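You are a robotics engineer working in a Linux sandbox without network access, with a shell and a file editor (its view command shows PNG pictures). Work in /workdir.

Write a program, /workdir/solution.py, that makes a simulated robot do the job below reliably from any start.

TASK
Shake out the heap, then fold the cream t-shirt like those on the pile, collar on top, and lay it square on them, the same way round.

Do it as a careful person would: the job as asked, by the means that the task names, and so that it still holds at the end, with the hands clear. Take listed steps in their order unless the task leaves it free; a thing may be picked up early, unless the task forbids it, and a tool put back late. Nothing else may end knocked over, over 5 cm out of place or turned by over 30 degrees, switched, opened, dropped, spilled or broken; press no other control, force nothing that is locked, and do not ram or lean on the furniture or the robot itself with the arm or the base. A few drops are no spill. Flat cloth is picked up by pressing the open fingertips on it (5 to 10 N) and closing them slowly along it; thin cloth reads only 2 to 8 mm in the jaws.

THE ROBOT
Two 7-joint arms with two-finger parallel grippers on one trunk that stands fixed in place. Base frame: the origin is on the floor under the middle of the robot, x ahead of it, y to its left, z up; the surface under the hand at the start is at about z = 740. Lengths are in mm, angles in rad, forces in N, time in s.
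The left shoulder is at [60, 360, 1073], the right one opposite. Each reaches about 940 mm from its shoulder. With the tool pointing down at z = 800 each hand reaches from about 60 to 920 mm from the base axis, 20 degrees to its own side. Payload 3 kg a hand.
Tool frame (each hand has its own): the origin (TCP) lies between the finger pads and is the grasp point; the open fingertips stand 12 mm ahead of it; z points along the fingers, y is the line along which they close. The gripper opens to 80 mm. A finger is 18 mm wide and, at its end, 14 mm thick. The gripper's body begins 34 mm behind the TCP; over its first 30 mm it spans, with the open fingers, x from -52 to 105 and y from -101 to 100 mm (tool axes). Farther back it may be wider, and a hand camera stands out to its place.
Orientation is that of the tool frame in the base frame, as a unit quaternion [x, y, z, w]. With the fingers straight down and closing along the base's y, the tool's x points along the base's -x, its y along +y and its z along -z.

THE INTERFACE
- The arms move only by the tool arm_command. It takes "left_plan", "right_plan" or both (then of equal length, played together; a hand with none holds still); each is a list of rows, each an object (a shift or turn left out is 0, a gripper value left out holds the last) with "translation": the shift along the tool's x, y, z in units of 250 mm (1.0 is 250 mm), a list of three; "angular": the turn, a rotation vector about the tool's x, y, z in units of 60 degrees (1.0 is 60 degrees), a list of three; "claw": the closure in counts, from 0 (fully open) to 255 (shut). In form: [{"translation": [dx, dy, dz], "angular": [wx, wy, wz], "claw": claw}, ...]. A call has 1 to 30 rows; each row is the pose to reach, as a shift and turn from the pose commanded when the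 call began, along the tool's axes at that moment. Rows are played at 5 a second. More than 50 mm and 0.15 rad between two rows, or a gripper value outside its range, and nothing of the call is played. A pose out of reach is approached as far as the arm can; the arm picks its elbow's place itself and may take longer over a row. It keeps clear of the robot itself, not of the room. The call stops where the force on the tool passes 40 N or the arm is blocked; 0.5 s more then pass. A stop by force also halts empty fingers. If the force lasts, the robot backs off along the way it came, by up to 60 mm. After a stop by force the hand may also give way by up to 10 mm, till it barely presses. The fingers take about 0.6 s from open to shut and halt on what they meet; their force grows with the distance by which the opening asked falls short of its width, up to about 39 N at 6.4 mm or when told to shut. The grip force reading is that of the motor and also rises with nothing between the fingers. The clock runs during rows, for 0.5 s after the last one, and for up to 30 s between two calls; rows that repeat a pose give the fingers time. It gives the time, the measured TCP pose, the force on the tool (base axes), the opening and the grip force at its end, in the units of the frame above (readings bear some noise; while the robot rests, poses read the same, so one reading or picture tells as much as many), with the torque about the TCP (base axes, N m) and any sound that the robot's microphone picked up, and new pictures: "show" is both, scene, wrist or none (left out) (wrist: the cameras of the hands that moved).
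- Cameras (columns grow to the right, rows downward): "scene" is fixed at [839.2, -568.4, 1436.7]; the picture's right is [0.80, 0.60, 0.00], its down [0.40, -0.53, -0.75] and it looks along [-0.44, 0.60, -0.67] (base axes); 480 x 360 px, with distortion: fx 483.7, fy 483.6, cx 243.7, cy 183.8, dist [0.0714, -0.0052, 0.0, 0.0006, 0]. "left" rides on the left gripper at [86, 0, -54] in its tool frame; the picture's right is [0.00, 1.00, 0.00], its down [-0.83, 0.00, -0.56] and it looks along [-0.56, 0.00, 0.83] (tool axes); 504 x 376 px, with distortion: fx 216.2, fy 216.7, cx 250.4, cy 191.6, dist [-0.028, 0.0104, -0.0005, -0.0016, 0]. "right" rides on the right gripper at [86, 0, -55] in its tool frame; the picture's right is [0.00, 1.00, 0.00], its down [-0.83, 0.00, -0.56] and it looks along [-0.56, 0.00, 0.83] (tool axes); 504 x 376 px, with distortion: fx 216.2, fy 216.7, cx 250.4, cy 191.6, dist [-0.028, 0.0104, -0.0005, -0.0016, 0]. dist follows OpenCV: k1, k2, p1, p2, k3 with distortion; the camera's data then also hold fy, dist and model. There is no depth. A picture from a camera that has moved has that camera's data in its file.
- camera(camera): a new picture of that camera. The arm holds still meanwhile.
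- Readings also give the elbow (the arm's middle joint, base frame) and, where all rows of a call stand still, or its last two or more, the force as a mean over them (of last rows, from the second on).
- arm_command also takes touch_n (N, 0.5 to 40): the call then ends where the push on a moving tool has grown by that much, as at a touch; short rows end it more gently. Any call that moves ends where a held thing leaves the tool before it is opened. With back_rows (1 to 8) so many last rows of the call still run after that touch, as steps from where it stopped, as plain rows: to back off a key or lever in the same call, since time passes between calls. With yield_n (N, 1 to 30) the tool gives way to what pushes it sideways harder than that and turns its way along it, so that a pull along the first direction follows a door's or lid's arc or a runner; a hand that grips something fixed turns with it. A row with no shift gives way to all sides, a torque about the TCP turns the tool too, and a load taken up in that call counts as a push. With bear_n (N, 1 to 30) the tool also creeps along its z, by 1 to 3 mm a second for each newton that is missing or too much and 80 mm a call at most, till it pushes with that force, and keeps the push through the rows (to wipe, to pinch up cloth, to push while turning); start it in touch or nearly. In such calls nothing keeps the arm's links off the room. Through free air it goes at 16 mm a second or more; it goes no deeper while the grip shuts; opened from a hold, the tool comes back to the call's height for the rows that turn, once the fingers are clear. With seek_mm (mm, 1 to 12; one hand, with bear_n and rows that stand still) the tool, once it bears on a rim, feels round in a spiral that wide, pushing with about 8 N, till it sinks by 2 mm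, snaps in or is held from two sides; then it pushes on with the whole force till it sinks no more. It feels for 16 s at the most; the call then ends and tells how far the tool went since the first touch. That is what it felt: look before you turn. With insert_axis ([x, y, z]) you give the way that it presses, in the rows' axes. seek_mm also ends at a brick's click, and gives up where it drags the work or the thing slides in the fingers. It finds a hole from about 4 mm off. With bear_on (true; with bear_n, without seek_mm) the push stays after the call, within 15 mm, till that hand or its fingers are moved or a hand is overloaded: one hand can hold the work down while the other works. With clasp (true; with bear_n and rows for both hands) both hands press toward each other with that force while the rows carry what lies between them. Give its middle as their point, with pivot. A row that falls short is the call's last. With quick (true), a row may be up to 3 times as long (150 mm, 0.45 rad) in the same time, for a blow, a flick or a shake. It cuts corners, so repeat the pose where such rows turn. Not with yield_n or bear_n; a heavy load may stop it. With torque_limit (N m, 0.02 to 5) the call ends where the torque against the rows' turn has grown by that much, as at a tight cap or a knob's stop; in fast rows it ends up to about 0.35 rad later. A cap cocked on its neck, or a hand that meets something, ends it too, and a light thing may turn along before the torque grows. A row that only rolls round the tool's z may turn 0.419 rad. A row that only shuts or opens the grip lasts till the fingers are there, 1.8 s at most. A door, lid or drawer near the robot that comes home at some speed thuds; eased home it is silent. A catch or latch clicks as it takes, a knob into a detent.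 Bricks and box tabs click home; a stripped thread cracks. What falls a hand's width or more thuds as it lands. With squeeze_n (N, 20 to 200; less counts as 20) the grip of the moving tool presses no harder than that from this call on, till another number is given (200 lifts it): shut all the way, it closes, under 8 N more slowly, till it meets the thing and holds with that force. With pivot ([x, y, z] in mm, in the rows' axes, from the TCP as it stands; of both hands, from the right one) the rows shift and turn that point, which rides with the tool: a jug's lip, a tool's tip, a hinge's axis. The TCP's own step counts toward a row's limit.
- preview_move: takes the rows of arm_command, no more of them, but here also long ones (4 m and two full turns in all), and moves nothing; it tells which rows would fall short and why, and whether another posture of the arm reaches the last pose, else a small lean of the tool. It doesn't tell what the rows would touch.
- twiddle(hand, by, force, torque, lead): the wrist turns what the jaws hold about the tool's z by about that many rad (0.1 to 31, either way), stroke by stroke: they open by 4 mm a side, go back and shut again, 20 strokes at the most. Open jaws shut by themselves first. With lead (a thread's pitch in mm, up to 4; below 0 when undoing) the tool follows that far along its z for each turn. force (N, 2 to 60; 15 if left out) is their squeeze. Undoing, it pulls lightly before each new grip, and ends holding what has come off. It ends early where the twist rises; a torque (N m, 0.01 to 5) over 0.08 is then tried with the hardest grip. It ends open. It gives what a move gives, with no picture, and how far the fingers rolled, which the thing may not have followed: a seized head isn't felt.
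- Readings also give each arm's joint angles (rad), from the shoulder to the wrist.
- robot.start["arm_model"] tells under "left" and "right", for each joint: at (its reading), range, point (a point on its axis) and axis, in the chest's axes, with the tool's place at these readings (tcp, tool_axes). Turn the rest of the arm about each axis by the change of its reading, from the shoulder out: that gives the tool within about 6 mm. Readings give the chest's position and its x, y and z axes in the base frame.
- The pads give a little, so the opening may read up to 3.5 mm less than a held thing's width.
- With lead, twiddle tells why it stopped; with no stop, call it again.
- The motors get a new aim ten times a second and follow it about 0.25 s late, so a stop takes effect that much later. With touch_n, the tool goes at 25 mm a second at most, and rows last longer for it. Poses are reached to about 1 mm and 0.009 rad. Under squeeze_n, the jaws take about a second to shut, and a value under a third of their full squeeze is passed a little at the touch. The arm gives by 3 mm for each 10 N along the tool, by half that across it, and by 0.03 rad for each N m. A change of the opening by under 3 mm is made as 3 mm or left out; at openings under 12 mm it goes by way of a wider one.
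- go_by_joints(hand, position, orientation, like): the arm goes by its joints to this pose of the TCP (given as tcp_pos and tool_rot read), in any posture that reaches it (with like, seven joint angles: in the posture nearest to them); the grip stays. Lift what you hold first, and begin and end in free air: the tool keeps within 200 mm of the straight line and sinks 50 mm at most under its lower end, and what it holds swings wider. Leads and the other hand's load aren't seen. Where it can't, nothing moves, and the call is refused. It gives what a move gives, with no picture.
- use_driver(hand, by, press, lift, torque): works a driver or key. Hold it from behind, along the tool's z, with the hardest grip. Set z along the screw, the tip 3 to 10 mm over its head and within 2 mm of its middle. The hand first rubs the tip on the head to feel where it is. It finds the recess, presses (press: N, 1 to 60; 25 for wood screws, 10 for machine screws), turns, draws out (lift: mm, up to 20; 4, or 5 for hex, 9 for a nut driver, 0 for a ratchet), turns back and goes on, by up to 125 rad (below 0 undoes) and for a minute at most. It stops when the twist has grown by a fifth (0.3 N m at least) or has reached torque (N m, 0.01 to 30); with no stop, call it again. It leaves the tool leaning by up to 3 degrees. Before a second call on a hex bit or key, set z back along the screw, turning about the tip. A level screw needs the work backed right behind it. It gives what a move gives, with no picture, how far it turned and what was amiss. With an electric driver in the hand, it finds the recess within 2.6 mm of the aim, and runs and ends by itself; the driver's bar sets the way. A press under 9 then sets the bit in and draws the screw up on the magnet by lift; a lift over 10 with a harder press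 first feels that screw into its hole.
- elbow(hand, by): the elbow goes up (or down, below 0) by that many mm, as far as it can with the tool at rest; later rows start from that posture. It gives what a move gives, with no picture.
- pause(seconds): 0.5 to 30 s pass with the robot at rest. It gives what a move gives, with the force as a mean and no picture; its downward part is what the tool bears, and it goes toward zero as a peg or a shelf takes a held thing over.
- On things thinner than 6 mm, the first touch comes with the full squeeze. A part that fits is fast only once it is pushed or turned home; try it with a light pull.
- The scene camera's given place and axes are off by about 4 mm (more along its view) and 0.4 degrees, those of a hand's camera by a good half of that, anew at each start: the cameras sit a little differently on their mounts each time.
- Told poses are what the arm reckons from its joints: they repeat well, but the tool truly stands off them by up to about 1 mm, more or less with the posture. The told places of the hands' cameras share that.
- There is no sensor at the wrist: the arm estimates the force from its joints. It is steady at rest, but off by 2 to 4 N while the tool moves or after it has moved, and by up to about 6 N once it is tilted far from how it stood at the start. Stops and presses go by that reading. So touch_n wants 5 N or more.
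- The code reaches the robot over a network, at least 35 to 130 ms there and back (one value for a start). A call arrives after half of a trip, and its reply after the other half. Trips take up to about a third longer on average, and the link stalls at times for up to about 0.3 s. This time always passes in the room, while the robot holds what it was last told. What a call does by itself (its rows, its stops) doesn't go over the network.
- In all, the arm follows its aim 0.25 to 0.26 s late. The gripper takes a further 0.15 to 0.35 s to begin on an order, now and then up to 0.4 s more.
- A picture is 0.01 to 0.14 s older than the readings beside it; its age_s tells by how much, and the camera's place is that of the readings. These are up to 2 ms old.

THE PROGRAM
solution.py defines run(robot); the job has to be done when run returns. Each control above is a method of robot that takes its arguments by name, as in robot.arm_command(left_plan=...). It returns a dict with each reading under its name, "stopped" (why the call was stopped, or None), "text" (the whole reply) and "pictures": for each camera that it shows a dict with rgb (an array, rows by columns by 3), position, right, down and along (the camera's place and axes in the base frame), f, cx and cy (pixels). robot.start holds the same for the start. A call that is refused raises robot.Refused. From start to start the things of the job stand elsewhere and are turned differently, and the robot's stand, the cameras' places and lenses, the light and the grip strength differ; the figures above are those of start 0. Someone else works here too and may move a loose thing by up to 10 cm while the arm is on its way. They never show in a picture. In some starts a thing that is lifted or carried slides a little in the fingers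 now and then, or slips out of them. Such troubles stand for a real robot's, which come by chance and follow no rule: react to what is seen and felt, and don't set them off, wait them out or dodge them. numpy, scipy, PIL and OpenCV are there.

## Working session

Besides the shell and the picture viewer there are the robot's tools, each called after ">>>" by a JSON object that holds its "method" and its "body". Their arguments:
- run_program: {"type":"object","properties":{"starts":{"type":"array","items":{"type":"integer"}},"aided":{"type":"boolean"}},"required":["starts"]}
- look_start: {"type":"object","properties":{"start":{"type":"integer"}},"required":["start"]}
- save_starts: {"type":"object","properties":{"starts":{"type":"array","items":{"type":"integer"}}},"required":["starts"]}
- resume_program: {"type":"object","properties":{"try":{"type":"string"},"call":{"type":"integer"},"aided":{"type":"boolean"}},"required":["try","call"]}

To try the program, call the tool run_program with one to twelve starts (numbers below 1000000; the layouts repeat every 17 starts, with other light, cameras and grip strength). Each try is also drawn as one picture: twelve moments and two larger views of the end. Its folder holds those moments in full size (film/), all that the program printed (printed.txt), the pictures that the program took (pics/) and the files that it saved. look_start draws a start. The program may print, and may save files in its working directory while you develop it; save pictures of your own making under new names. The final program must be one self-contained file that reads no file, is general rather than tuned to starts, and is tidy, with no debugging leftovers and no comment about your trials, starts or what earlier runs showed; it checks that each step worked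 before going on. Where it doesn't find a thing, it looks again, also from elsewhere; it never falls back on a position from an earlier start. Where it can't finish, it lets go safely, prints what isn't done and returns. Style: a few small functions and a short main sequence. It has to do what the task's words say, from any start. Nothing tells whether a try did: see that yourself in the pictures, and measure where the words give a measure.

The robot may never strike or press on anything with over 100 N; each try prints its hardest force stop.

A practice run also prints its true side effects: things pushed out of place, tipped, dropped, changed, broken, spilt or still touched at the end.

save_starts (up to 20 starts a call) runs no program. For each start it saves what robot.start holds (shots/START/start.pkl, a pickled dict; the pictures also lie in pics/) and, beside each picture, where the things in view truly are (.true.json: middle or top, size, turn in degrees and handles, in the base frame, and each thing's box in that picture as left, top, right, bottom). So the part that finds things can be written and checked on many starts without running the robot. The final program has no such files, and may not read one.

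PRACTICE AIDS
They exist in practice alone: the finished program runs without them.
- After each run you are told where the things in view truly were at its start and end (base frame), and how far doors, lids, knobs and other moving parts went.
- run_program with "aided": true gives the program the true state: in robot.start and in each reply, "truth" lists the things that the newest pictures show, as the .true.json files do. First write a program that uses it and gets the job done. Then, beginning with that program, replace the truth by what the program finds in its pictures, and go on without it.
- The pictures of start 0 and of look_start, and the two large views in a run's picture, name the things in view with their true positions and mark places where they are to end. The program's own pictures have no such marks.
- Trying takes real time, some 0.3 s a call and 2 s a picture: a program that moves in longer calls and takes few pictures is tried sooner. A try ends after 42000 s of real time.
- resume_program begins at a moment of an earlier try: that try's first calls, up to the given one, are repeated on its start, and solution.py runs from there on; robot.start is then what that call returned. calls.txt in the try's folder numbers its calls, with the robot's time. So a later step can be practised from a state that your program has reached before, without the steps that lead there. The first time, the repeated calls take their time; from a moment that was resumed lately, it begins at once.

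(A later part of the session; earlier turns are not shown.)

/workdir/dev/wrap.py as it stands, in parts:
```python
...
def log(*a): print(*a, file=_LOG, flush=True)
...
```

>>> {"method": "run_program", "body": {"starts": [170,171,173,175,178,186,172,177,179,180,183,184], "aided": true}}

```text
start 170: the program ran to its end; ended at 231 s after 118 calls; force stops 1, the hardest at 40 N; side effects: smock is still touched; picture: runs/023_start170/film.png
truly, at the start (base frame, mm): cream t-shirt middle [598.0, -161.0, 773.0], its own corners (two of the hem, then the upper outer ends) [[569.0, -204.0, 775.0], [561.0, -180.0, 741.0], [608.0, -122.0, 741.0], [614.0, -280.0, 751.0]], the middle of its top edge [661.0, -173.0, 742.0], 17% lying open; small blue lily panel middle [594.0, 285.0, 800.0], turned -90.0 degrees; small red jug panel middle [664.0, 313.0, 800.0], turned -90.0 degrees; folded cream t-shirt middle [543.0, -515.0, 771.0], turned -81.0 degrees; folded cream t-shirt middle [555.0, -504.0, 750.0], turned -84.0 degrees
truly, at the end (base frame, mm): cream t-shirt middle [608.0, -33.0, 747.0], its own corners (two of the hem, then the upper outer ends) [[472.0, 171.0, 742.0], [369.0, -127.0, 742.0], [640.0, -215.0, 741.0], [768.0, 125.0, 741.0]], the middle of its top edge [734.0, -86.0, 755.0], 81% lying open; small red jug panel middle [664.0, 313.0, 800.0], turned -90.0 degrees; small blue lily panel middle [594.0, 285.0, 800.0], turned -90.0 degrees; folded cream t-shirt middle [558.0, -500.0, 750.0], turned -83.0 degrees; small green olive panel middle [524.0, 257.0, 800.0], turned -90.0 degrees; folded cream t-shirt middle [547.0, -514.0, 771.0], turned -79.0 degrees; brass finial nut middle [434.0, 260.0, 754.0],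 turned 90.0 degrees
Setback: a move ended early: stopped in row 8 (left hand): the force on the tool passed its limit at 40 N (the readings are from after the stop); the commanded pose is now the measured one
Setback: the shirt lies face down
time limit of the harness

start 171: the program ran to its end; ended at 235 s after 117 calls; force stops 2, the hardest at 43 N; side effects: smock is still touched; picture: runs/023_start171/film.png
truly, at the start (base frame, mm): cream t-shirt middle [592.0, -62.0, 773.0], its own corners (two of the hem, then the upper outer ends) [[581.0, -112.0, 775.0], [565.0, -93.0, 741.0], [587.0, -21.0, 741.0], [651.0, -166.0, 751.0]], the middle of its top edge [654.0, -49.0, 742.0], 18% lying open; folded cream t-shirt middle [478.0, -438.0, 771.0], turned -108.0 degrees; folded cream t-shirt middle [487.0, -437.0, 750.0], turned -111.0 degrees; small blue lily panel middle [494.0, 385.0, 800.0], turned -90.0 degrees; small green olive panel middle [424.0, 357.0, 800.0], turned -90.0 degrees; small red jug panel middle [564.0, 413.0, 800.0], turned -90.0 degrees
truly, at the end (base frame, mm): cream t-shirt middle [530.0, 36.0, 747.0], its own corners (two of the hem, then the upper outer ends) [[342.0, -63.0, 742.0], [391.0, 227.0, 745.0], [686.0, 185.0, 745.0], [550.0, -193.0, 741.0]], the middle of its top edge [713.0, -14.0, 745.0], 82% lying open; folded cream t-shirt middle [478.0, -438.0, 771.0], turned -108.0 degrees; folded cream t-shirt middle [487.0, -437.0, 750.0], turned -111.0 degrees; brass finial nut middle [334.0, 360.0, 754.0], turned 90.0 degrees; small green olive panel middle [424.0, 357.0, 800.0], turned -90.0 degrees
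Setback: a move ended early: stopped in row 8 (left hand): the force on the tool passed its limit at 43 N (the readings are from after the stop); the commanded pose is now the measured one
Setback: a move ended early: stopped in row 6 (left hand): the force on the tool passed its limit at 40 N (the readings are from after the stop); the commanded pose is now the measured one
Setback: the shirt lies face down
time limit of the harness

start 173: the program ran to its end; ended at 233 s after 115 calls; force stops 2, the hardest at 40 N; side effects: smock is still touched; picture: runs/023_start173/film.png
truly, at the start (base frame, mm): cream t-shirt middle [589.0, -283.0, 773.0], its own corners (two of the hem, then the upper outer ends) [[555.0, -322.0, 775.0], [550.0, -297.0, 741.0], [604.0, -245.0, 741.0], [590.0, -403.0, 751.0]], the middle of its top edge [649.0, -302.0, 742.0], 17% lying open; small blue lily panel middle [544.0, 235.0, 800.0], turned -90.0 degrees; small green olive panel middle [474.0, 207.0, 800.0], turned -90.0 degrees; small red jug panel middle [614.0, 263.0, 800.0], turned -90.0 degrees; folded cream t-shirt middle [481.0, -605.0, 771.0], turned -97.0 degrees; folded cream t-shirt middle [491.0, -608.0, 750.0], turned -99.0 degrees; brass finial nut middle [384.0, 210.0, 754.0], turned 90.0 degrees; brass finial nut middle [384.0, 275.0, 754.0], turned 90.0 degrees
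truly, at the end (base frame, mm): cream t-shirt middle [306.0, -64.0, 1037.0], its own corners (two of the hem, then the upper outer ends) [[363.0, 85.0, 790.0], [273.0, -201.0, 787.0], [304.0, -292.0, 1128.0], [335.0, 157.0, 1136.0]], the middle of its top edge [283.0, -65.0, 1210.0], 16% lying open
Setback: a move ended early: stopped in row 4 (right hand): the force on the tool passed its limit at 40 N (the readings are from after the stop); the commanded pose is now the measured one
Setback: a move ended early: stopped in row 6 (right hand): the force on the tool passed its limit at 40 N (the readings are from after the stop); the commanded pose is now the measured one
Setback: the collar does not show
time limit of the harness

start 175: the program ran to its end; ended at 233 s after 116 calls; force stops 2, the hardest at 40 N; side effects: smock is still touched; picture: runs/023_start175/film.png
truly, at the start (base frame, mm): cream t-shirt middle [598.0, -161.0, 773.0], its own corners (two of the hem, then the upper outer ends) [[583.0, -211.0, 775.0], [568.0, -191.0, 741.0], [595.0, -121.0, 741.0], [650.0, -269.0, 751.0]], the middle of its top edge [660.0, -152.0, 742.0], 18% lying open; small green olive panel middle [474.0, 307.0, 800.0], turned -90.0 degrees; brass finial nut middle [384.0, 310.0, 754.0], turned 90.0 degrees; small blue lily panel middle [544.0, 335.0, 800.0], turned -90.0 degrees
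truly, at the end (base frame, mm): cream t-shirt middle [468.0, 130.0, 919.0], its own corners (two of the hem, then the upper outer ends) [[404.0, 56.0, 742.0], [528.0, 191.0, 742.0], [458.0, 154.0, 1056.0], [460.0, 166.0, 1051.0]], the middle of its top edge [458.0, 191.0, 896.0], 12% lying open; small blue lily panel middle [544.0, 335.0, 800.0], turned -90.0 degrees; small red jug panel middle [614.0, 363.0, 800.0], turned -90.0 degrees
Setback: the collar does not show
Setback: a move ended early: stopped in row 7 (left hand): the force on the tool passed its limit at 40 N (the readings are from after the stop); the commanded pose is now the measured one
Setback: a move ended early: stopped in row 8 (left hand): the force on the tool passed its limit at 40 N (the readings are from after the stop); the commanded pose is now the measured one
time limit of the harness

start 178: the program ran to its end; ended at 211 s after 110 calls; force stops 4, the hardest at 54 N; side effects: none; picture: runs/023_start178/film.png
truly, at the start (base frame, mm): cream t-shirt middle [591.0, -298.0, 773.0], its own corners (two of the hem, then the upper outer ends) [[575.0, -347.0, 775.0], [561.0, -327.0, 741.0], [589.0, -257.0, 741.0], [640.0, -407.0, 751.0]], the middle of its top edge [654.0, -291.0, 742.0], 17% lying open; small green olive panel middle [524.0, 157.0, 800.0], turned -90.0 degrees; small blue lily panel middle [594.0, 185.0, 800.0], turned -90.0 degrees; small red jug panel middle [664.0, 213.0, 800.0], turned -90.0 degrees; brass finial nut middle [434.0, 160.0, 754.0], turned 90.0 degrees; brass finial nut middle [434.0, 225.0, 754.0], turned 90.0 degrees
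truly, at the end (base frame, mm): cream t-shirt middle [688.0, -354.0, 754.0], its own corners (two of the hem, then the upper outer ends) [[519.0, -325.0, 742.0], [683.0, -514.0, 784.0], [560.0, -498.0, 749.0], [752.0, -111.0, 758.0]], the middle of its top edge [602.0, -232.0, 742.0], 46% lying open; small green olive panel middle [524.0, 157.0, 800.0], turned -90.0 degrees; small blue lily panel middle [594.0, 185.0, 800.0], turned -90.0 degrees; brass finial nut middle [434.0, 225.0, 754.0], turned 90.0 degrees
Setback: a move ended early: stopped in row 7 (right hand): the force on the tool passed its limit at 40 N (the readings are from after the stop); the commanded pose is now the measured one
Setback: a move ended early: stopped in row 8 (left hand): the force on the tool passed its limit at 40 N (the readings are from after the stop); the commanded pose is now the measured one
Setback: a move ended early: stopped in row 11 (right hand): the force on the tool passed its limit at 54 N (the readings are from after the stop); the commanded pose is now the measured one
Setback: a move ended early: stopped in row 2 (right hand): the force on the tool passed its limit at 48 N (the readings are from after the stop); the commanded pose is now the measured one
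Not done: the shirt is not folded onto the pile.

start 186: the program ran to its end; ended at 231 s after 104 calls; force stops 1, the hardest at 40 N; side effects: none; picture: runs/023_start186/film.png
truly, at the start (base frame, mm): cream t-shirt middle [524.0, -61.0, 773.0], its own corners (two of the hem, then the upper outer ends) [[492.0, -102.0, 775.0], [486.0, -77.0, 741.0], [537.0, -23.0, 741.0], [531.0, -181.0, 751.0]], the middle of its top edge [586.0, -77.0, 742.0], 18% lying open; small red jug panel middle [564.0, 413.0, 800.0], turned -90.0 degrees; folded cream t-shirt middle [498.0, -436.0, 771.0], turned -104.0 degrees; folded cream t-shirt middle [508.0, -438.0, 750.0], turned -107.0 degrees
truly, at the end (base frame, mm): cream t-shirt middle [553.0, -119.0, 764.0], its own corners (two of the hem, then the upper outer ends) [[398.0, -68.0, 742.0], [517.0, -32.0, 742.0], [526.0, -160.0, 742.0], [470.0, -144.0, 765.0]], the middle of its top edge [516.0, -191.0, 762.0], 24% lying open; small green olive panel middle [424.0, 357.0, 800.0], turned -90.0 degrees; small blue lily panel middle [494.0, 385.0, 800.0], turned -90.0 degrees; folded cream t-shirt middle [498.0, -436.0, 771.0], turned -104.0 degrees; small red jug panel middle [564.0, 413.0, 800.0], turned -90.0 degrees; folded cream t-shirt middle [508.0, -438.0, 750.0], turned -107.0 degrees; brass finial nut middle [334.0, 360.0, 754.0], turned 90.0 degrees
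Setback: a hand does not hold the shirt
Setback: the shirt lies face down
Setback: a hand does not hold the shirt
time limit of the harness

start 172: the program ran to its end; ended at 231 s after 104 calls; force stops 0; side effects: smock is still touched; picture: runs/023_start172/film.png
truly, at the start (base frame, mm): cream t-shirt middle [604.0, 213.0, 773.0], its own corners (two of the hem, then the upper outer ends) [[599.0, 162.0, 775.0], [580.0, 179.0, 741.0], [594.0, 253.0, 741.0], [675.0, 117.0, 751.0]], the middle of its top edge [664.0, 234.0, 742.0], 17% lying open; small green olive panel middle [474.0, 657.0, 800.0], turned -90.0 degrees; folded cream t-shirt middle [531.0, -205.0, 771.0], turned -100.0 degrees; folded cream t-shirt middle [540.0, -210.0, 750.0], turned -102.0 degrees; brass finial nut middle [384.0, 660.0, 754.0], turned 90.0 degrees; small blue lily panel middle [544.0, 685.0, 800.0], turned -90.0 degrees; brass finial nut middle [384.0, 725.0, 754.0], turned 90.0 degrees; small red jug panel middle [614.0, 713.0, 800.0], turned -90.0 degrees
truly, at the end (base frame, mm): cream t-shirt middle [563.0, 39.0, 1235.0], its own corners (two of the hem, then the upper outer ends) [[554.0, -17.0, 973.0], [508.0, 85.0, 1070.0], [574.0, 87.0, 1315.0], [603.0, 54.0, 1264.0]], the middle of its top edge [598.0, 52.0, 1314.0], 10% lying open; folded cream t-shirt middle [531.0, -205.0, 771.0], turned -100.0 degrees; folded cream t-shirt middle [540.0, -210.0, 750.0], turned -102.0 degrees
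Setback: the shirt lies face down
Setback: a hand does not hold the shirt
time limit of the harness

start 177: the program ran to its end; ended at 165 s after 74 calls; force stops 0; side effects: none; picture: runs/023_start177/film.png
truly, at the start (base frame, mm): cream t-shirt middle [585.0, 279.0, 773.0], its own corners (two of the hem, then the upper outer ends) [[545.0, 246.0, 775.0], [544.0, 271.0, 741.0], [605.0, 314.0, 741.0], [567.0, 160.0, 751.0]], the middle of its top edge [642.0, 251.0, 742.0], 18% lying open; folded cream t-shirt middle [482.0, -125.0, 771.0], turned -111.0 degrees; folded cream t-shirt middle [492.0, -123.0, 750.0], turned -114.0 degrees; small green olive panel middle [424.0, 707.0, 800.0], turned -90.0 degrees; small blue lily panel middle [494.0, 735.0, 800.0], turned -90.0 degrees; brass finial nut middle [334.0, 710.0, 754.0], turned 90.0 degrees; small red jug panel middle [564.0, 763.0, 800.0], turned -90.0 degrees
truly, at the end (base frame, mm): cream t-shirt middle [474.0, -123.0, 794.0], its own corners (two of the hem, then the upper outer ends) [[616.0, -107.0, 790.0], [535.0, -252.0, 795.0], [502.0, -135.0, 795.0], [532.0, -150.0, 789.0]], the middle of its top edge [578.0, -170.0, 791.0], 30% lying open; folded cream t-shirt middle [480.0, -127.0, 771.0], turned -112.0 degrees; folded cream t-shirt middle [492.0, -123.0, 750.0], turned -114.0 degrees

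start 179: the program ran to its end; ended at 231 s after 111 calls; force stops 1, the hardest at 40 N; side effects: smock is still touched; picture: runs/023_start179/film.png
truly, at the start (base frame, mm): cream t-shirt middle [507.0, 130.0, 773.0], its own corners (two of the hem, then the upper outer ends) [[482.0, 85.0, 775.0], [472.0, 109.0, 741.0], [514.0, 170.0, 741.0], [533.0, 13.0, 751.0]], the middle of its top edge [570.0, 124.0, 742.0], 18% lying open; folded cream t-shirt middle [498.0, -287.0, 771.0], turned -71.0 degrees; folded cream t-shirt middle [507.0, -275.0, 750.0], turned -73.0 degrees; small green olive panel middle [424.0, 607.0, 800.0], turned -90.0 degrees; small blue lily panel middle [494.0, 635.0, 800.0], turned -90.0 degrees; brass finial nut middle [334.0, 610.0, 754.0], turned 90.0 degrees; small red jug panel middle [564.0, 663.0, 800.0], turned -90.0 degrees
truly, at the end (base frame, mm): cream t-shirt middle [642.0, 166.0, 748.0], its own corners (two of the hem, then the upper outer ends) [[476.0, -80.0, 742.0], [461.0, 265.0, 746.0], [713.0, 379.0, 754.0], [772.0, 68.0, 772.0]], the middle of its top edge [685.0, 217.0, 757.0], 67% lying open; folded cream t-shirt middle [506.0, -275.0, 750.0], turned -73.0 degrees; folded cream t-shirt middle [497.0, -287.0, 771.0], turned -71.0 degrees
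Setback: a hand does not hold the shirt
Setback: a move ended early: stopped in row 7 (left hand): the force on the tool passed its limit at 40 N (the readings are from after the stop); the commanded pose is now the measured one
time limit of the harness

start 180: the program ran to its end; ended at 217 s after 102 calls; force stops 1, the hardest at 46 N; side effects: none; picture: runs/023_start180/film.png
truly, at the start (base frame, mm): cream t-shirt middle [544.0, 329.0, 773.0], its own corners (two of the hem, then the upper outer ends) [[525.0, 281.0, 775.0], [512.0, 302.0, 741.0], [544.0, 370.0, 741.0], [586.0, 217.0, 751.0]], the middle of its top edge [607.0, 333.0, 742.0], 18% lying open; folded cream t-shirt middle [598.0, -57.0, 771.0], turned -69.0 degrees; folded cream t-shirt middle [606.0, -46.0, 750.0], turned -71.0 degrees; small green olive panel middle [424.0, 707.0, 800.0], turned -90.0 degrees; brass finial nut middle [334.0, 710.0, 754.0], turned 90.0 degrees; small blue lily panel middle [494.0, 735.0, 800.0], turned -90.0 degrees
truly, at the end (base frame, mm): cream t-shirt middle [477.0, 293.0, 775.0], its own corners (two of the hem, then the upper outer ends) [[491.0, 211.0, 768.0], [465.0, 237.0, 776.0], [516.0, 393.0, 747.0], [405.0, 235.0, 741.0]], the middle of its top edge [493.0, 354.0, 744.0], 14% lying open; small green olive panel middle [424.0, 707.0, 800.0], turned -90.0 degrees; small blue lily panel middle [494.0, 735.0, 800.0], turned -90.0 degrees; small red jug panel middle [564.0, 763.0, 800.0], turned -90.0 degrees
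Setback: a move ended early: stopped in row 3 (right hand): the force on the tool passed its limit at 46 N (the readings are from after the stop); the commanded pose is now the measured one
Setback: a move ended early: stopped in row 23 (right hand): the arm was blocked; the commanded pose is now the measured one
Setback: no cloth is in view
Setback: a move ended early: stopped in row 23 (right hand): the arm was blocked; the commanded pose is now the measured one
Not done: the shirt is not folded onto the pile.

start 183: the program ran to its end; ended at 231 s after 113 calls; force stops 0; side effects: smock is still touched; picture: runs/023_start183/film.png
truly, at the start (base frame, mm): cream t-shirt middle [559.0, 141.0, 773.0], its own corners (two of the hem, then the upper outer ends) [[535.0, 95.0, 775.0], [524.0, 118.0, 741.0], [564.0, 181.0, 741.0], [588.0, 24.0, 751.0]], the middle of its top edge [622.0, 137.0, 742.0], 18% lying open; small green olive panel middle [424.0, 557.0, 800.0], turned -90.0 degrees; small blue lily panel middle [494.0, 585.0, 800.0], turned -90.0 degrees; small red jug panel middle [564.0, 613.0, 800.0], turned -90.0 degrees; folded cream t-shirt middle [419.0, -190.0, 771.0], turned -108.0 degrees; folded cream t-shirt middle [428.0, -190.0, 750.0], turned -110.0 degrees
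truly, at the end (base frame, mm): cream t-shirt middle [479.0, 186.0, 922.0], its own corners (two of the hem, then the upper outer ends) [[411.0, 208.0, 802.0], [458.0, 229.0, 1047.0], [455.0, 208.0, 1065.0], [596.0, 82.0, 744.0]], the middle of its top edge [428.0, 158.0, 871.0], 12% lying open; folded cream t-shirt middle [419.0, -190.0, 771.0], turned -108.0 degrees; folded cream t-shirt middle [428.0, -190.0, 750.0], turned -110.0 degrees; small green olive panel middle [424.0, 557.0, 800.0], turned -90.0 degrees; small blue lily panel middle [494.0, 585.0, 800.0], turned -90.0 degrees
Setback: the collar does not show
time limit of the harness

start 184: the program ran to its end; ended at 230 s after 118 calls; force stops 3, the hardest at 480 N; side effects: smock is still touched; picture: runs/023_start184/film.png
truly, at the start (base frame, mm): cream t-shirt middle [547.0, 103.0, 773.0], its own corners (two of the hem, then the upper outer ends) [[536.0, 53.0, 775.0], [520.0, 71.0, 741.0], [541.0, 143.0, 741.0], [607.0, -1.0, 751.0]], the middle of its top edge [608.0, 117.0, 742.0], 17% lying open; small green olive panel middle [424.0, 557.0, 800.0], turned -90.0 degrees; small blue lily panel middle [494.0, 585.0, 800.0], turned -90.0 degrees; small red jug panel middle [564.0, 613.0, 800.0], turned -90.0 degrees; folded cream t-shirt middle [544.0, -327.0, 771.0], turned -78.0 degrees; folded cream t-shirt middle [555.0, -315.0, 750.0], turned -81.0 degrees
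truly, at the end (base frame, mm): cream t-shirt middle [433.0, 89.0, 1068.0], its own corners (two of the hem, then the upper outer ends) [[412.0, -84.0, 843.0], [399.0, 236.0, 835.0], [450.0, 363.0, 1161.0], [448.0, -171.0, 1151.0]], the middle of its top edge [412.0, 98.0, 1094.0], 17% lying open; small blue lily panel middle [494.0, 585.0, 800.0], turned -90.0 degrees; folded cream t-shirt middle [544.0, -327.0, 771.0], turned -78.0 degrees
Setback: a move ended early: stopped in row 8 (right hand): the force on the tool passed its limit at 40 N (the readings are from after the stop); the commanded pose is now the measured one
Setback: a move ended early: stopped in row 6 (left hand): the force on the tool passed its limit at 40 N (the readings are from after the stop); the commanded pose is now the measured one
time limit of the harness
```

```bash
cd /workdir && cut -c1-200 runs/023_start184/log.txt | grep -v "pic left" | sed 's/the force on the tool passed its limit/FORCE/; s/(the readings.*//' | head -150
```

```text
1 [2] survey l [369, 330, 1150] w80.0 g0 f2 r [439, -300, 1150] w80.0 g0 f1 
3 pic right [[536, 53, 775], [520, 71, 741], [541, 143, 741], [607, -1, 751], [608, 117, 742], 832.0]
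4 [4] survey/look_at_pile r [574, -334, 1078] w80.0 g0 f1 
5 pic right [[536, 53, 775], [520, 71, 741], [541, 143, 741], [607, -1, 751], [608, 117, 742], 832.0] ([544.0, -327.0, 771.0], 12.0) ([555.0, -315.0, 750.0], 9.0)
   * find_box ([542.4, -328.9, 11.3], 207.5, 227.9)
   * survey front 236.0 left 522.0 pile [ 542.4 -328.9   11.3] shirt [561. 106.]
VARIANT slide False
6 [8] shake_out/look_at_shirt l [541, 295, 1080] w80.0 g0 f0 r [540, -84, 1080] w80.0 g0 f1 
8 pic right [[536, 53, 775], [520, 71, 741], [541, 143, 741], [607, -1, 751], [608, 117, 742], 832.0]
   * look_at_shirt (, <area 28352>)
   * find_collar ([491.9, 23.7, 219.0], 12.5)
   * find_tip ([621.4, 16.4], 126.7)
9 [11] shake_by_tip/take_tip r [450, -314, 1121] w80.0 g0 f1 
10 [16] take_tip/pinch l [620, 17, 769] w54.8 g0 f2 
11 [19] take_tip/pinch l [619, 18, 752] w4.0 g33 f8 
12 [25] shake_out/shake_by_tip l [558, 57, 1397] w3.8 g33 f2 r [451, -300, 1119] w80.0 g0 f1 
13 [28] _shake_pic/shake l [558, 57, 1398] w3.8 g33 f1 
14 pic scene [[570, 32, 1043], [525, 87, 881], [607, 40, 937], [561, 57, 1392], [526, 98, 1194], 1418.0]
15 [31] shake_out/shake_by_tip l [454, 228, 1070] w3.8 g33 f1 
16 [34] shake_out/shake_by_tip r [646, -100, 1042] w80.0 g0 f1 
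17 pic right [[473, 144, 751], [505, 89, 741], [595, 69, 741], [456, 229, 1063], [468, 243, 850], 1089.0]
   * find_tip ([596.8, 66.8], 156.2)
18 [37] shake_by_tip/pinch r [596, 67, 769] w48.9 g0 f1 
19 [41] shake_by_tip/pinch r [591, 70, 756] w5.0 g14 f8 
20 [44] shake_out/lay_stretched l [450, 304, 1170] w3.8 g33 f1 r [448, -105, 1165] w4.3 g33 f3 
21 [47] shake_out/lay_stretched l [449, 360, 1170] w3.8 g33 f4 r [449, -160, 1170] w4.3 g33 f5 
22 [49] _shake_pic/shake l [450, 360, 1170] w3.8 g33 f3 r [450, -160, 1169] w4.3 g34 f4 
23 pic scene [[385, 253, 837], [396, -58, 842], [450, -160, 1164], [450, 360, 1163], [450, 115, 1095], 1190.0]
24 [52] shake_out/lay_stretched l [730, 362, 776] w3.8 g33 f3 r [730, -158, 776] w4.3 g33 f3 
25 [54] lay_stretched/release l [730, 364, 777] w31.6 g0 f2 r [730, -159, 778] w32.2 g0 f2 
26 [55] lay_stretched/release l [730, 363, 848] w31.6 g0 f2 r [730, -159, 847] w32.2 g0 f2 
27 [58] shake_out/look_at_shirt l [560, 309, 1080] w77.5 g0 f2 r [560, -70, 1080] w78.3 g0 f1 
29 pic right [[421, 269, 751], [405, -57, 742], [726, -179, 756], [792, 266, 756], [666, 67, 742], 771.0]
   * look_at_shirt (, <area 134852>)
   * find_collar ([407.0, -30.8, 198.6], 5.2)
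   * find_tip ([733.4, -180.0], 110.6)
30 [60] bring_over/take_tip l [450, 300, 1120] w77.5 g0 f3 
31 [63] take_tip/pinch r [732, -181, 768] w55.4 g0 f1 
32 [65] take_tip/pinch r [734, -178, 753] w5.2 g5 f9 
33 [70] shake_out/bring_over l [450, 550, 1120] w77.5 g0 f2 r [576, 221, 773] w5.1 g5 f1 
34 [70] bring_over/release r [576, 222, 774] w32.1 g0 f1 
35 [72] bring_over/release r [575, 221, 845] w32.1 g0 f1 
36 [75] shake_out/look_at_shirt l [560, 209, 1080] w77.5 g0 f2 r [561, -170, 1079] w78.1 g0 f2 
38 pic right [[423, 239, 751], [499, -71, 764], [531, 275, 750], [793, 261, 755], [675, 59, 760], 776.0]
   * look_at_shirt (, <area 81548>)
   * find_collar ([511.0, 246.0, 100.4], 6.8)
   * find_tip ([781.9, 265.2], -136.6)
39 [78] shake_by_tip/take_tip r [449, -300, 1120] w78.1 g0 f2 
40 [80] take_tip/pinch l [782, 266, 770] w55.6 g0 f2 
41 [83] take_tip/pinch l [781, 265, 753] w5.2 g5 f10 
42 [87] shake_out/shake_by_tip l [556, 55, 1398] w5.0 g4 f1 r [450, -300, 1120] w78.1 g0 f1 
43 [89] _shake_pic/shake l [556, 55, 1398] w5.0 g4 f1 
44 pic scene [[512, 70, 1036], [514, 78, 868], [547, -52, 925], [556, 60, 1397], [592, 66, 1166], 1414.0]
45 [93] shake_out/shake_by_tip l [456, 229, 1069] w4.8 g4 f0 
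46 [96] shake_out/shake_by_tip r [645, -100, 1040] w78.1 g0 f1 
47 pic right [[436, 183, 742], [519, 80, 742], [524, -32, 744], [456, 233, 1070], [496, 203, 833], 1088.0]
   * find_tip ([522.5, -28.0], 96.2)
48 [99] shake_by_tip/pinch r [522, -24, 770] w49.0 g0 f1 
49 [101] shake_by_tip/pinch r [522, -23, 752] w5.0 g7 f2 stopped in row 8 (right hand): FORCE at 40 N 
!! Setback: a move ended early: stopped in row 8 (right hand): FORCE at 40 N 
50 [103] let_go l [456, 229, 1308] w5.0 g4 f1 r [522, -24, 991] w5.0 g7 f2 
51 [104] let_go l [427, 267, 1309] w5.0 g4 f2 r [493, 14, 992] w5.0 g6 f1 
52 [107] let_go l [550, 263, 1067] w4.8 g3 f6 r [612, 14, 753] w4.3 g3 f35 stopped in row 9 (right hand): FORCE at 480 N 
53 [108] let_go/release l [546, 265, 1070] w31.8 g0 f1 r [610, 14, 756] w31.9 g0 f2 
54 [110] let_go/release l [547, 265, 1140] w31.8 g0 f1 r [610, 14, 826] w31.9 g0 f2 
VARIANT slide False
55 [112] shake_out/look_at_shirt l [520, 330, 1079] w77.8 g0 f1 r [520, -51, 1080] w77.8 g0 f0 
57 pic right [[478, 304, 741], [428, 259, 741], [612, 6, 747], [490, 324, 777], [605, 220, 758], 835.0]
   * look_at_shirt (, <area 37592>)
   * find_collar ([588.3, 318.1, 32.0], 9.9)
   * find_tip ([477.2, 300.2], -74.4)
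58 [114] shake_by_tip/take_tip r [450, -300, 1120] w77.8 g0 f1 
59 [117] take_tip/pinch l [478, 301, 770] w52.8 g0 f2 
60 [120] take_tip/pinch l [479, 296, 759] w7.5 g31 f6 
61 [124] shake_out/shake_by_tip l [558, 54, 1397] w7.3 g30 f1 r [450, -300, 1120] w77.8 g0 f1 
62 [127] _shake_pic/shake l [557, 54, 1396] w7.3 g30 f1 
63 pic scene [[566, 52, 1378], [502, 68, 1123], [615, 20, 960], [567, 67, 1374], [551, 59, 1167], 1423.0]
64 [130] shake_out/shake_by_tip l [457, 229, 1069] w7.3 g31 f1 
65 [133] shake_out/shake_by_tip r [646, -100, 1040] w77.8 g0 f1 
66 pic right [[461, 231, 1049], [402, 258, 795], [597, 78, 750], [462, 246, 1048], [467, 241, 829], 1090.0]
   * find_tip ([597.9, 83.0], 135.5)
67 [136] shake_by_tip/pinch r [595, 85, 770] w48.9 g0 f1 
68 [140] shake_by_tip/pinch r [594, 88, 754] w3.4 g33 f5 
69 [143] shake_out/lay_stretched l [451, 305, 1170] w7.0 g30 f2 r [450, -105, 1167] w3.4 g33 f2 
70 [146] shake_out/lay_stretched l [450, 359, 1169] w7.2 g30 f5 r [450, -159, 1169] w3.4 g33 f5 
71 [147] _shake_pic/shake l [450, 359, 1170] w7.2 g30 f3 r [450, -159, 1169] w3.4 g33 f4 
72 pic scene [[448, 360, 1149], [470, 152, 962], [450, -165, 1174], [451, 374, 1147], [450, 109, 1082], 1200.0]
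73 [151] shake_out/lay_stretched l [730, 358, 776] w7.2 g29 f3 r [730, -156, 776] w3.4 g33 f5 
74 [152] lay_stretched/release l [730, 360, 776] w32.2 g0 f1 r [730, -157, 777] w31.5 g0 f2 
75 [154] lay_stretched/release l [730, 360, 847] w32.2 g0 f1 r [730, -157, 847] w31.5 g0 f2 
76 [156] shake_out/look_at_shirt l [560, 310, 1080] w77.8 g0 f2 r [560, -70, 1080] w77.7 g0 f1 
77 [158] look_at_shirt/unwind l [560, 310, 1080] w77.8 g0 f2 
79 pic right [[719, 323, 742], [516, 127, 751], [730, -179, 755], [768, 317, 742], [643, 71, 742], 798.0]
   * look_at_shirt (, <area 75092>)
   * find_collar ([756.3, 140.7, 23.8], 6.3)
   * find_tip ([740.2, -175.3], 105.7)
80 [160] bring_over/take_tip l [450, 300, 1119] w77.8 g0 f3 
81 [163] take_tip/pinch r [740, -175, 770] w54.8 g0 f2 
82 [165] take_tip/pinch r [740, -174, 752] w4.5 g4 f12 
83 [170] shake_out/bring_over l [449, 555, 1121] w77.8 g0 f2 r [580, 227, 773] w4.6 g4 f1 
84 [171] bring_over/release r [580, 227, 774] w31.6 g0 f2 
85 [172] bring_over/release r [580, 228, 844] w31.6 g0 f1 
86 [175] shake_out/look_at_shirt l [562, 215, 1080] w77.8 g0 f2 r [559, -166, 1080] w78.6 g0 f2 
87 [177] look_at_shirt/unwind r [560, -166, 1080] w78.6 g0 f2 
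89 pic right [[714, 299, 742], [527, 80, 751], [584, 289, 747], [760, 291, 742], [657, 35, 747], 796.0]
90 [179] shake_out/look_at_shirt l [560, 346, 1161] w77.8 g0 f1 r [559, -34, 1160] w78.6 g0 f1 
92 pic right [[714, 299, 742], [527, 80, 751], [584, 289, 747], [760, 291, 742], [657, 35, 747], 796.0]
   * look_at_shirt (, <area 49580>)
   * find_collar ([796.1, 117.2, 319.8], 8.2)
   * find_tip ([586.3, 284.8], -73.1)
93 [182] shake_by_tip/take_tip r [450, -301, 1120] w78.6 g0 f2 
94 [185] take_tip/pinch l [585, 285, 770] w55.4 g0 f1 
95 [187] take_tip/pinch l [586, 284, 754] w40.6 g2 f1 stopped in row 6 (left hand): FORCE at 40 N 
!! Setback: a move ended early: stopped in row 6 (left hand): FORCE at 40 N 
96 [189] let_go l [587, 284, 1148] w0.0 g21 f1 r [450, -300, 1120] w78.6 g0 f1 
97 [190] let_go/release l [587, 284, 1150] w31.9 g0 f1 r [450, -300, 1121] w31.6 g0 f1 
98 [192] let_go/release l [587, 284, 1220] w31.9 g0 f1 r [450, -300, 1190] w31.6 g0 f2 
VARIANT slide False
99 [194] shake_out/look_at_shirt l [520, 330, 1080] w78.0 g0 f1 r [521, -49, 1080] w77.5 g0 f0 
101 pic right [[714, 299, 742], [527, 80, 751], [585, 289, 746], [760, 291, 742], [657, 35, 747], 796.0]
102 [196] shake_out/look_at_shirt l [561, 348, 1160] w78.0 g0 f2 r [561, -33, 1160] w77.5 g0 f1 
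104 pic right [[714, 299, 742], [527, 80, 751], [585, 289, 746], [760, 291, 742], [657, 35, 747], 796.0]
   * look_at_shirt (, <area 49468>)
   * find_collar ([569.1, 153.6, 154.0], 8.5)
   * find_tip ([587.9, 284.9], -75.0)
105 [199] shake_by_tip/take_tip r [450, -301, 1121] w77.5 g0 f1 
106 [202] take_tip/pinch l [588, 285, 771] w52.9 g0 f2 
107 [205] take_tip/pinch l [589, 281, 755] w4.0 g12 f4 
108 [209] shake_out/shake_by_tip l [554, 56, 1399] w4.0 g12 f1 r [450, -300, 1121] w77.5 g0 f1 
109 [211] _shake_pic/shake l [554, 56, 1399] w4.0 g12 f2 
110 pic scene [[541, 34, 863], [480, 25, 1041], [559, 57, 1390], [567, -29, 918], [486, 26, 1180], 1415.0]
111 [214] shake_out/shake_by_tip l [454, 229, 1071] w4.0 g11 f1 
112 [217] shake_out/shake_by_tip r [645, -100, 1038] w77.5 g0 f1 
113 pic right [[543, 29, 741], [458, 156, 744], [458, 233, 1060], [570, -22, 742], [409, 147, 843], 1082.0]
   * find_tip ([576.0, -8.5], 106.2)
114 [220] shake_by_tip/pinch r [575, -5, 771] w49.6 g0 f1 
115 [223] shake_by_tip/pinch r [574, -1, 754] w10.8 g2 f7 
116 [226] shake_out/lay_stretched l [450, 305, 1170] w3.9 g12 f1 r [450, -105, 1167] w4.5 g9 f3 
117 [229] shake_out/lay_stretched l [450, 360, 1170] w3.9 g11 f2 r [450, -160, 1170] w4.5 g9 f3 
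118 [230] _shake_pic/shake l [450, 360, 1171] w3.9 g11 f1 r [449, -160, 1170] w4.5 g9 f2 
!! time limit of the harness
```

```bash
cd /workdir && cat > dev/brief.sh <<'E'
#!/bin/bash
# brief.sh run start [max lines]
grep -v "pic left\|release\|unwind\|survey\|VARIANT\|take_tip r \|take_tip l \|look_at_shirt l\|_shake_pic\|look_at_shirt (" runs/$1_start$2/log.txt | sed 's/the force on the tool passed its limit/FORCE/; s/(the readings.*//; s/shake_out\///; s/, /,/g' | awk '!(/pinch/ && / g0 /&& !/FORCE/)' | cut -c1-150 | head -${3:-200}
E
chmod +x dev/brief.sh; for s in 177 172 183; do echo == $s; dev/brief.sh 023 $s 62; done
```

```text
== 177
3 pic right [[545,246,775],[544,271,741],[605,314,741],[567,160,751],[642,251,742],831.0]
5 pic right [[545,246,775],[544,271,741],[605,314,741],[567,160,751],[642,251,742],831.0] ([482.0,-125.0,771.0],-21.0) ([492.0,-123.0,750.0],-24.0)
   * find_box ([481.5,-127.2,-21.8],202.4,225.1)
8 pic right [[545,246,775],[544,271,741],[605,314,741],[567,160,751],[642,251,742],831.0]
   * find_collar ([493.1,243.5,184.9],13.0)
   * find_tip ([586.1,167.4],84.3)
11 [21] take_tip/pinch l [586,171,752] w3.9 g36 f8 
12 [27] shake_by_tip l [554,108,1397] w3.9 g37 f4 r [450,-299,1120] w79.9 g0 f1 
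14 pic scene [[567,132,1062],[629,42,900],[540,66,947],[559,122,1390],[511,45,1202],1428.0]
15 [33] shake_by_tip l [455,282,1070] w3.9 g36 f4 
16 [36] shake_by_tip r [644,-47,1042] w79.9 g0 f0 
17 pic right [[496,227,746],[630,48,743],[525,126,747],[459,297,1065],[432,243,862],1098.0]
   * find_tip ([615.4,45.8],124.3)
19 [42] shake_by_tip/pinch r [613,53,754] w5.5 g13 f5 
20 [45] lay_stretched l [450,358,1170] w3.8 g36 f3 r [449,-52,1165] w4.3 g36 f2 
21 [48] lay_stretched l [450,412,1170] w3.8 g36 f4 r [450,-106,1170] w4.3 g36 f2 
23 pic scene [[492,118,952],[451,-107,1155],[466,53,860],[451,428,1164],[440,309,967],1194.0]
24 [53] lay_stretched l [729,412,774] w3.8 g35 f2 r [730,-108,775] w4.3 g36 f1 
30 pic right [[579,100,742],[747,-110,745],[416,57,743],[756,423,757],[535,311,742],772.0]
   * find_collar ([528.4,322.6,132.7],1.8)
32 [67] take_shoulders/pinch l [688,374,754] w2.9 g16 f7 r [466,170,755] w2.7 g15 f8 
   * plan_flat [798.0,148.8,-15.0]
33 [71] spread_out l [374,423,1226] w2.8 g16 f1 r [294,124,1226] w2.7 g14 f2 
35 pic scene [[329,442,798],[260,131,788],[312,76,1119],[363,500,1146],[293,281,1205],1236.0]
36 [78] spread_out l [774,316,773] w2.9 g16 f3 r [693,15,773] w2.7 g14 f2 
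41 pic right [[403,423,741],[351,115,742],[622,11,741],[748,409,741],[786,147,742],768.0]
   * find_flat ([798.7,138.7,-17.5],5.8)
43 [89] take_shoulders/pinch l [785,304,754] w2.5 g18 f7 r [689,16,755] w2.7 g11 f7 
   * plan_flat [798.0,148.8,-15.0]
44 [93] spread_out l [373,424,1227] w2.5 g17 f1 r [290,125,1225] w2.7 g10 f2 
46 pic scene [[325,440,789],[246,123,789],[313,83,1138],[378,493,1131],[369,267,1198],1233.0]
47 [100] spread_out l [776,317,773] w2.5 g16 f3 r [692,15,771] w2.7 g10 f2 
52 pic right [[399,416,742],[311,108,750],[625,3,741],[749,406,741],[780,154,742],775.0]
   * find_flat ([806.5,158.6,-12.3],5.0)
54 [113] fold_sides/pinch l [338,157,755] w3.4 g36 f6 r [729,73,756] w2.2 g36 f8 
55 [117] fold_sides l [279,156,1153] w3.4 g36 f1 r [659,18,1150] w2.2 g36 f0 
56 [122] fold_sides l [256,97,770] w3.4 g36 f3 r [635,-40,770] w2.2 g37 f1 
59 [130] look_at_pile l [451,299,1121] w78.3 g0 f1 r [502,-128,1080] w78.1 g0 f2 
61 pic right [[281,239,742],[252,113,742],[615,103,745],[605,43,741],[696,38,742],776.0] ([480.0,-127.0,771.0],-22.0) ([492.0,-123.0,750.0],-24.0)
   * find_box ([479.3,-127.5,-23.8],204.8,223.7)
65 pic right [[281,239,742],[252,113,742],[615,103,745],[605,43,741],[696,38,742],776.0]
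   * find_box ([489.7,120.9,-18.0],227.7,482.4)
   fill 0.8870612217194302
67 [151] lay_on_pile/pinch l [516,198,756] w6.6 g16 f8 r [466,44,757] w6.4 g18 f6 
68 [156] lay_on_pile l [635,-104,1061] w6.4 g15 f3 r [569,-260,1061] w6.3 g18 f2 
69 [159] lay_on_pile l [420,-8,816] w6.4 g16 f3 r [351,-164,817] w6.3 g18 f1 
72 [165] look_at_pile l [449,300,1120] w78.5 g0 f3 r [498,-126,1080] w78.3 g0 f2 
73 pic right [[616,-107,790],[535,-252,795],[502,-135,795],[532,-150,789],[578,-170,791],825.0] ([480.0,-127.0,771.0],-22.0) ([492.0,-123.0,750.0],-24
   * find_box ([484.5,-126.0,-24.9],251.3,244.2)
== 172
3 pic right [[599,162,775],[580,179,741],[594,253,741],[675,117,751],[664,234,742],832.0]
5 pic right [[599,162,775],[580,179,741],[594,253,741],[675,117,751],[664,234,742],832.0] ([531.0,-205.0,771.0],-10.0) ([540.0,-210.0,750.0],-12.0)
   * find_box ([529.6,-204.3,-10.3],202.5,227.9)
8 pic right [[599,162,775],[580,179,741],[594,253,741],[675,117,751],[664,234,742],832.0]
   * find_collar ([559.3,129.4,227.2],12.4)
   * find_tip ([676.6,136.3],122.4)
11 [19] take_tip/pinch l [676,140,753] w5.9 g3 f5 
12 [25] shake_by_tip l [555,56,1398] w3.8 g21 f2 r [451,-300,1119] w80.1 g0 f1 
14 pic scene [[567,51,1060],[508,80,897],[604,44,951],[553,60,1387],[538,79,1200],1419.0]
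15 [31] shake_by_tip l [454,229,1070] w3.8 g21 f1 
16 [34] shake_by_tip r [644,-99,1040] w80.1 g0 f1 
17 pic right [[471,170,753],[495,77,742],[589,86,741],[451,236,1062],[452,234,862],1092.0]
   * find_tip ([586.7,88.1],152.8)
19 [40] shake_by_tip/pinch r [582,92,756] w4.5 g13 f7 
20 [44] lay_stretched l [450,305,1170] w3.8 g21 f2 r [448,-105,1166] w4.5 g14 f4 
21 [46] lay_stretched l [450,359,1170] w3.8 g22 f6 r [450,-158,1169] w4.5 g13 f5 
23 pic scene [[381,263,843],[401,-53,845],[450,-162,1157],[451,366,1161],[440,124,1110],1190.0]
24 [52] lay_stretched l [732,359,778] w3.8 g21 f5 r [730,-158,776] w4.5 g13 f5 
29 pic right [[370,258,751],[473,-49,742],[752,-25,747],[725,417,761],[672,202,742],776.0]
   * find_collar ([400.9,211.8,170.9],5.4)
   * find_tip ([757.4,-15.7],103.8)
32 [67] take_tip/pinch l [757,-13,756] w6.3 g5 f6 
33 [74] shake_by_tip l [564,53,1381] w4.9 g21 f1 r [451,-302,1120] w77.7 g0 f2 
34 [75] shake_by_tip l [556,55,1400] w4.9 g21 f2 r [450,-301,1121] w77.7 g0 f1 
36 pic scene [[628,28,869],[581,114,1050],[563,63,1396],[540,-32,903],[542,78,1144],1406.0]
37 [81] shake_by_tip l [454,230,1069] w4.5 g22 f2 
38 [84] shake_by_tip r [645,-99,1039] w77.7 g0 f1 
39 pic right [[635,39,742],[470,214,742],[462,238,1065],[522,-36,748],[463,194,803],1076.0]
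   * find_tip ([590.2,-8.1],103.8)
41 [90] shake_by_tip/pinch r [590,-1,756] w4.9 g21 f9 
42 [93] lay_stretched l [451,305,1169] w4.5 g21 f1 r [449,-104,1166] w4.9 g21 f3 
43 [96] lay_stretched l [449,359,1170] w4.5 g21 f5 r [449,-159,1170] w4.9 g21 f5 
45 pic scene [[450,-150,1118],[470,60,960],[449,369,1161],[408,-67,886],[456,196,950],1178.0]
46 [101] lay_stretched l [730,361,776] w4.5 g21 f4 r [731,-158,776] w4.9 g21 f4 
52 pic right [[724,-148,765],[579,66,742],[745,369,759],[471,-73,747],[536,204,742],775.0]
   * find_collar ([533.1,227.3,142.2],2.6)
54 [114] take_shoulders/pinch l [684,299,756] w2.4 g8 f4 r [498,66,755] w2.8 g7 f9 
   * plan_flat [808.0,155.7,5.0]
55 [119] spread_out l [316,269,1229] w2.4 g8 f2 r [344,-42,1226] w2.8 g7 f3 
57 pic scene [[322,-74,778],[292,252,793],[344,303,1133],[394,-49,1108],[295,95,1191],1233.0]
58 [126] spread_out l [728,306,772] w2.4 g8 f2 r [755,-6,772] w2.8 g7 f1 
63 pic right [[401,-63,742],[334,254,742],[655,312,751],[703,-73,741],[772,139,742],773.0]
   * find_flat ([808.3,123.3,4.5],7.2)
!! Setback: the shirt lies face down
68 pic right [[401,-63,742],[334,254,742],[655,312,751],[703,-73,741],[772,139,742],773.0]
   * find_collar ([799.6,73.5,354.0],5.3)
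   * find_tip ([373.5,-37.4],46.3)
71 [146] take_tip/pinch l [377,-35,756] w7.3 g7 f8 
72 [151] shake_by_tip l [559,51,1396] w5.2 g2 f2 r [450,-299,1120] w79.8 g0 f1 
74 pic scene [[564,47,1372],[633,105,1124],[563,41,908],[589,55,1052],[507,-46,969],1400.0]
75 [158] shake_by_tip l [454,229,1070] w3.8 g21 f2 
76 [160] shake_by_tip r [645,-100,1040] w79.8 g0 f2 
78 pic right [[455,229,1045],[496,286,789],[556,58,748],[489,217,743],[483,25,742],1074.0]
   * find_tip ([608.5,34.9],135.2)
80 [168] shake_by_tip/pinch r [604,40,756] w5.2 g11 f6 
81 [171] lay_stretched l [451,305,1170] w3.8 g21 f2 r [451,-103,1167] w4.5 g21 f4 
82 [174] lay_stretched l [449,359,1170] w3.8 g21 f5 r [450,-159,1169] w4.5 g21 f6 
84 pic scene [[451,354,1135],[489,149,946],[458,-98,1137],[467,143,921],[445,-97,1066],1187.0]
85 [179] lay_stretched l [730,361,776] w3.8 g21 f4 r [730,-158,777] w4.5 g21 f4 
91 pic right [[722,375,742],[534,172,742],[714,-81,748],[486,165,744],[648,-63,742],786.0]
   * find_collar ([646.0,-74.9,238.2],3.6)
93 [194] take_shoulders/pinch l [557,64,755] w3.1 g5 f7 r [814,-66,755] w0.0 g15 f9 
== 183
3 pic right [[535,95,775],[524,118,741],[564,181,741],[588,24,751],[622,137,742],832.0]
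5 pic right [[535,95,775],[524,118,741],[564,181,741],[588,24,751],[622,137,742],832.0] ([419.0,-190.0,771.0],-18.0) ([428.0,-190.0,750.0],-20.0)
   * find_box ([414.7,-191.9,-18.4],200.5,221.4)
8 pic right [[535,95,775],[524,118,741],[564,181,741],[588,24,751],[622,137,742],832.0]
   * find_collar ([484.6,75.3,204.1],12.7)
   * find_tip ([600.2,35.1],104.3)
11 [18] take_tip/pinch l [599,36,752] w4.0 g16 f8 
12 [25] shake_by_tip l [555,55,1397] w3.6 g26 f6 r [450,-300,1120] w80.0 g0 f2 
14 pic scene [[561,32,1050],[532,94,893],[590,38,947],[557,54,1398],[610,95,1206],1423.0]
15 [31] shake_by_tip l [454,228,1069] w3.6 g26 f4 
16 [34] shake_by_tip r [645,-100,1040] w80.0 g0 f2 
17 pic right [[478,138,746],[520,98,741],[600,64,741],[456,227,1069],[483,248,862],1091.0]
   * find_tip ([597.1,56.1],139.9)
19 [39] shake_by_tip/pinch r [593,61,754] w6.0 g12 f7 
20 [42] lay_stretched l [450,306,1170] w3.6 g26 f4 r [452,-103,1169] w4.8 g25 f1 
21 [45] lay_stretched l [450,359,1170] w3.6 g26 f3 r [450,-159,1170] w4.8 g26 f5 
23 pic scene [[513,88,922],[422,-118,1105],[450,-153,1157],[452,357,1170],[460,115,1098],1198.0]
24 [50] lay_stretched l [731,360,776] w3.6 g26 f3 r [731,-158,776] w4.8 g26 f5 
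29 pic right [[486,87,742],[675,-114,756],[758,-110,753],[748,356,748],[665,133,743],776.0]
   * find_collar ([747.9,51.2,335.6],5.9)
   * find_tip ([768.7,-104.0],131.1)
32 [64] take_tip/pinch r [768,-103,752] w2.8 g26 f10 
33 [68] bring_over l [450,626,1120] w77.6 g0 f2 r [579,298,776] w2.4 g26 f2 
38 pic right [[532,29,749],[543,276,747],[557,339,762],[739,331,748],[679,118,770],790.0]
   * find_collar ([766.6,181.5,329.8],6.5)
   * find_tip ([725.7,329.6],-97.8)
41 [82] take_tip/pinch l [725,328,752] w4.4 g27 f12 
42 [86] shake_by_tip l [556,56,1398] w4.4 g26 f5 r [450,-300,1120] w78.4 g0 f1 
44 pic scene [[509,20,1043],[600,39,882],[598,-26,941],[560,60,1393],[582,87,1193],1418.0]
45 [92] shake_by_tip l [454,227,1070] w4.4 g26 f4 
46 [96] shake_by_tip r [645,-100,1039] w78.4 g0 f2 
47 pic right [[406,151,744],[595,55,741],[569,-9,748],[457,234,1064],[477,216,847],1090.0]
   * find_tip ([551.4,-12.8],104.1)
49 [101] shake_by_tip/pinch r [550,-6,756] w5.6 g14 f8 
50 [104] lay_stretched l [449,306,1170] w4.0 g26 f4 r [447,-106,1167] w4.8 g26 f1 
51 [107] lay_stretched l [451,359,1169] w4.4 g26 f3 r [450,-158,1169] w4.8 g26 f6 
53 pic scene [[510,86,925],[448,-141,1093],[452,-163,1162],[453,365,1163],[475,112,1107],1189.0]
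54 [112] lay_stretched l [730,358,775] w4.0 g26 f3 r [730,-157,776] w4.8 g26 f5 
60 pic right [[502,84,742],[712,-119,759],[780,-71,770],[741,384,749],[696,154,741],783.0]
   * find_collar ([774.7,178.1,18.7],8.0)
   * find_tip ([717.1,-104.2],82.9)
63 [127] take_tip/pinch r [718,-100,754] w3.6 g26 f7 
64 [132] bring_over l [450,626,1119] w78.4 g0 f1 r [578,295,772] w3.6 g26 f3 
69 pic right [[492,82,752],[565,363,747],[693,257,757],[726,339,749],[702,106,747],820.0]
   * find_collar ([778.7,137.1,308.3],9.6)
   * find_tip ([712.2,335.8],-101.8)
72 [147] take_tip/pinch l [711,333,752] w5.6 g10 f7 
73 [151] shake_by_tip l [551,54,1397] w4.8 g26 f5 r [451,-300,1120] w78.8 g0 f2 
75 pic scene [[555,5,1050],[565,51,884],[617,20,940],[554,61,1391],[518,82,1196],1422.0]
76 [157] shake_by_tip l [455,229,1069] w4.8 g26 f3 
77 [160] shake_by_tip r [644,-99,1040] w78.8 g0 f2 
79 pic right [[403,146,742],[564,66,742],[624,40,741],[457,237,1065],[486,232,852],1095.0]
   * find_tip ([611.5,30.4],137.3)
81 [167] shake_by_tip/pinch r [608,37,754] w6.8 g16 f8 
82 [170] lay_stretched l [451,305,1170] w4.4 g26 f3 r [448,-103,1168] w6.4 g12 f1 
83 [173] lay_stretched l [450,359,1170] w4.4 g26 f3 r [450,-159,1169] w6.4 g12 f5 
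85 pic scene [[520,81,938],[440,-131,1131],[449,-159,1153],[452,368,1163],[468,117,1093],1193.0]
86 [178] lay_stretched l [730,358,776] w4.4 g26 f3 r [729,-159,776] w6.4 g13 f3 
!! Setback: the collar does not show
93 pic right [[511,71,742],[714,-127,751],[755,-121,744],[742,375,751],[665,129,742],776.0]
   * find_collar ([747.2,52.5,335.4],5.9)
   * find_tip ([753.0,-115.8],127.4)
```

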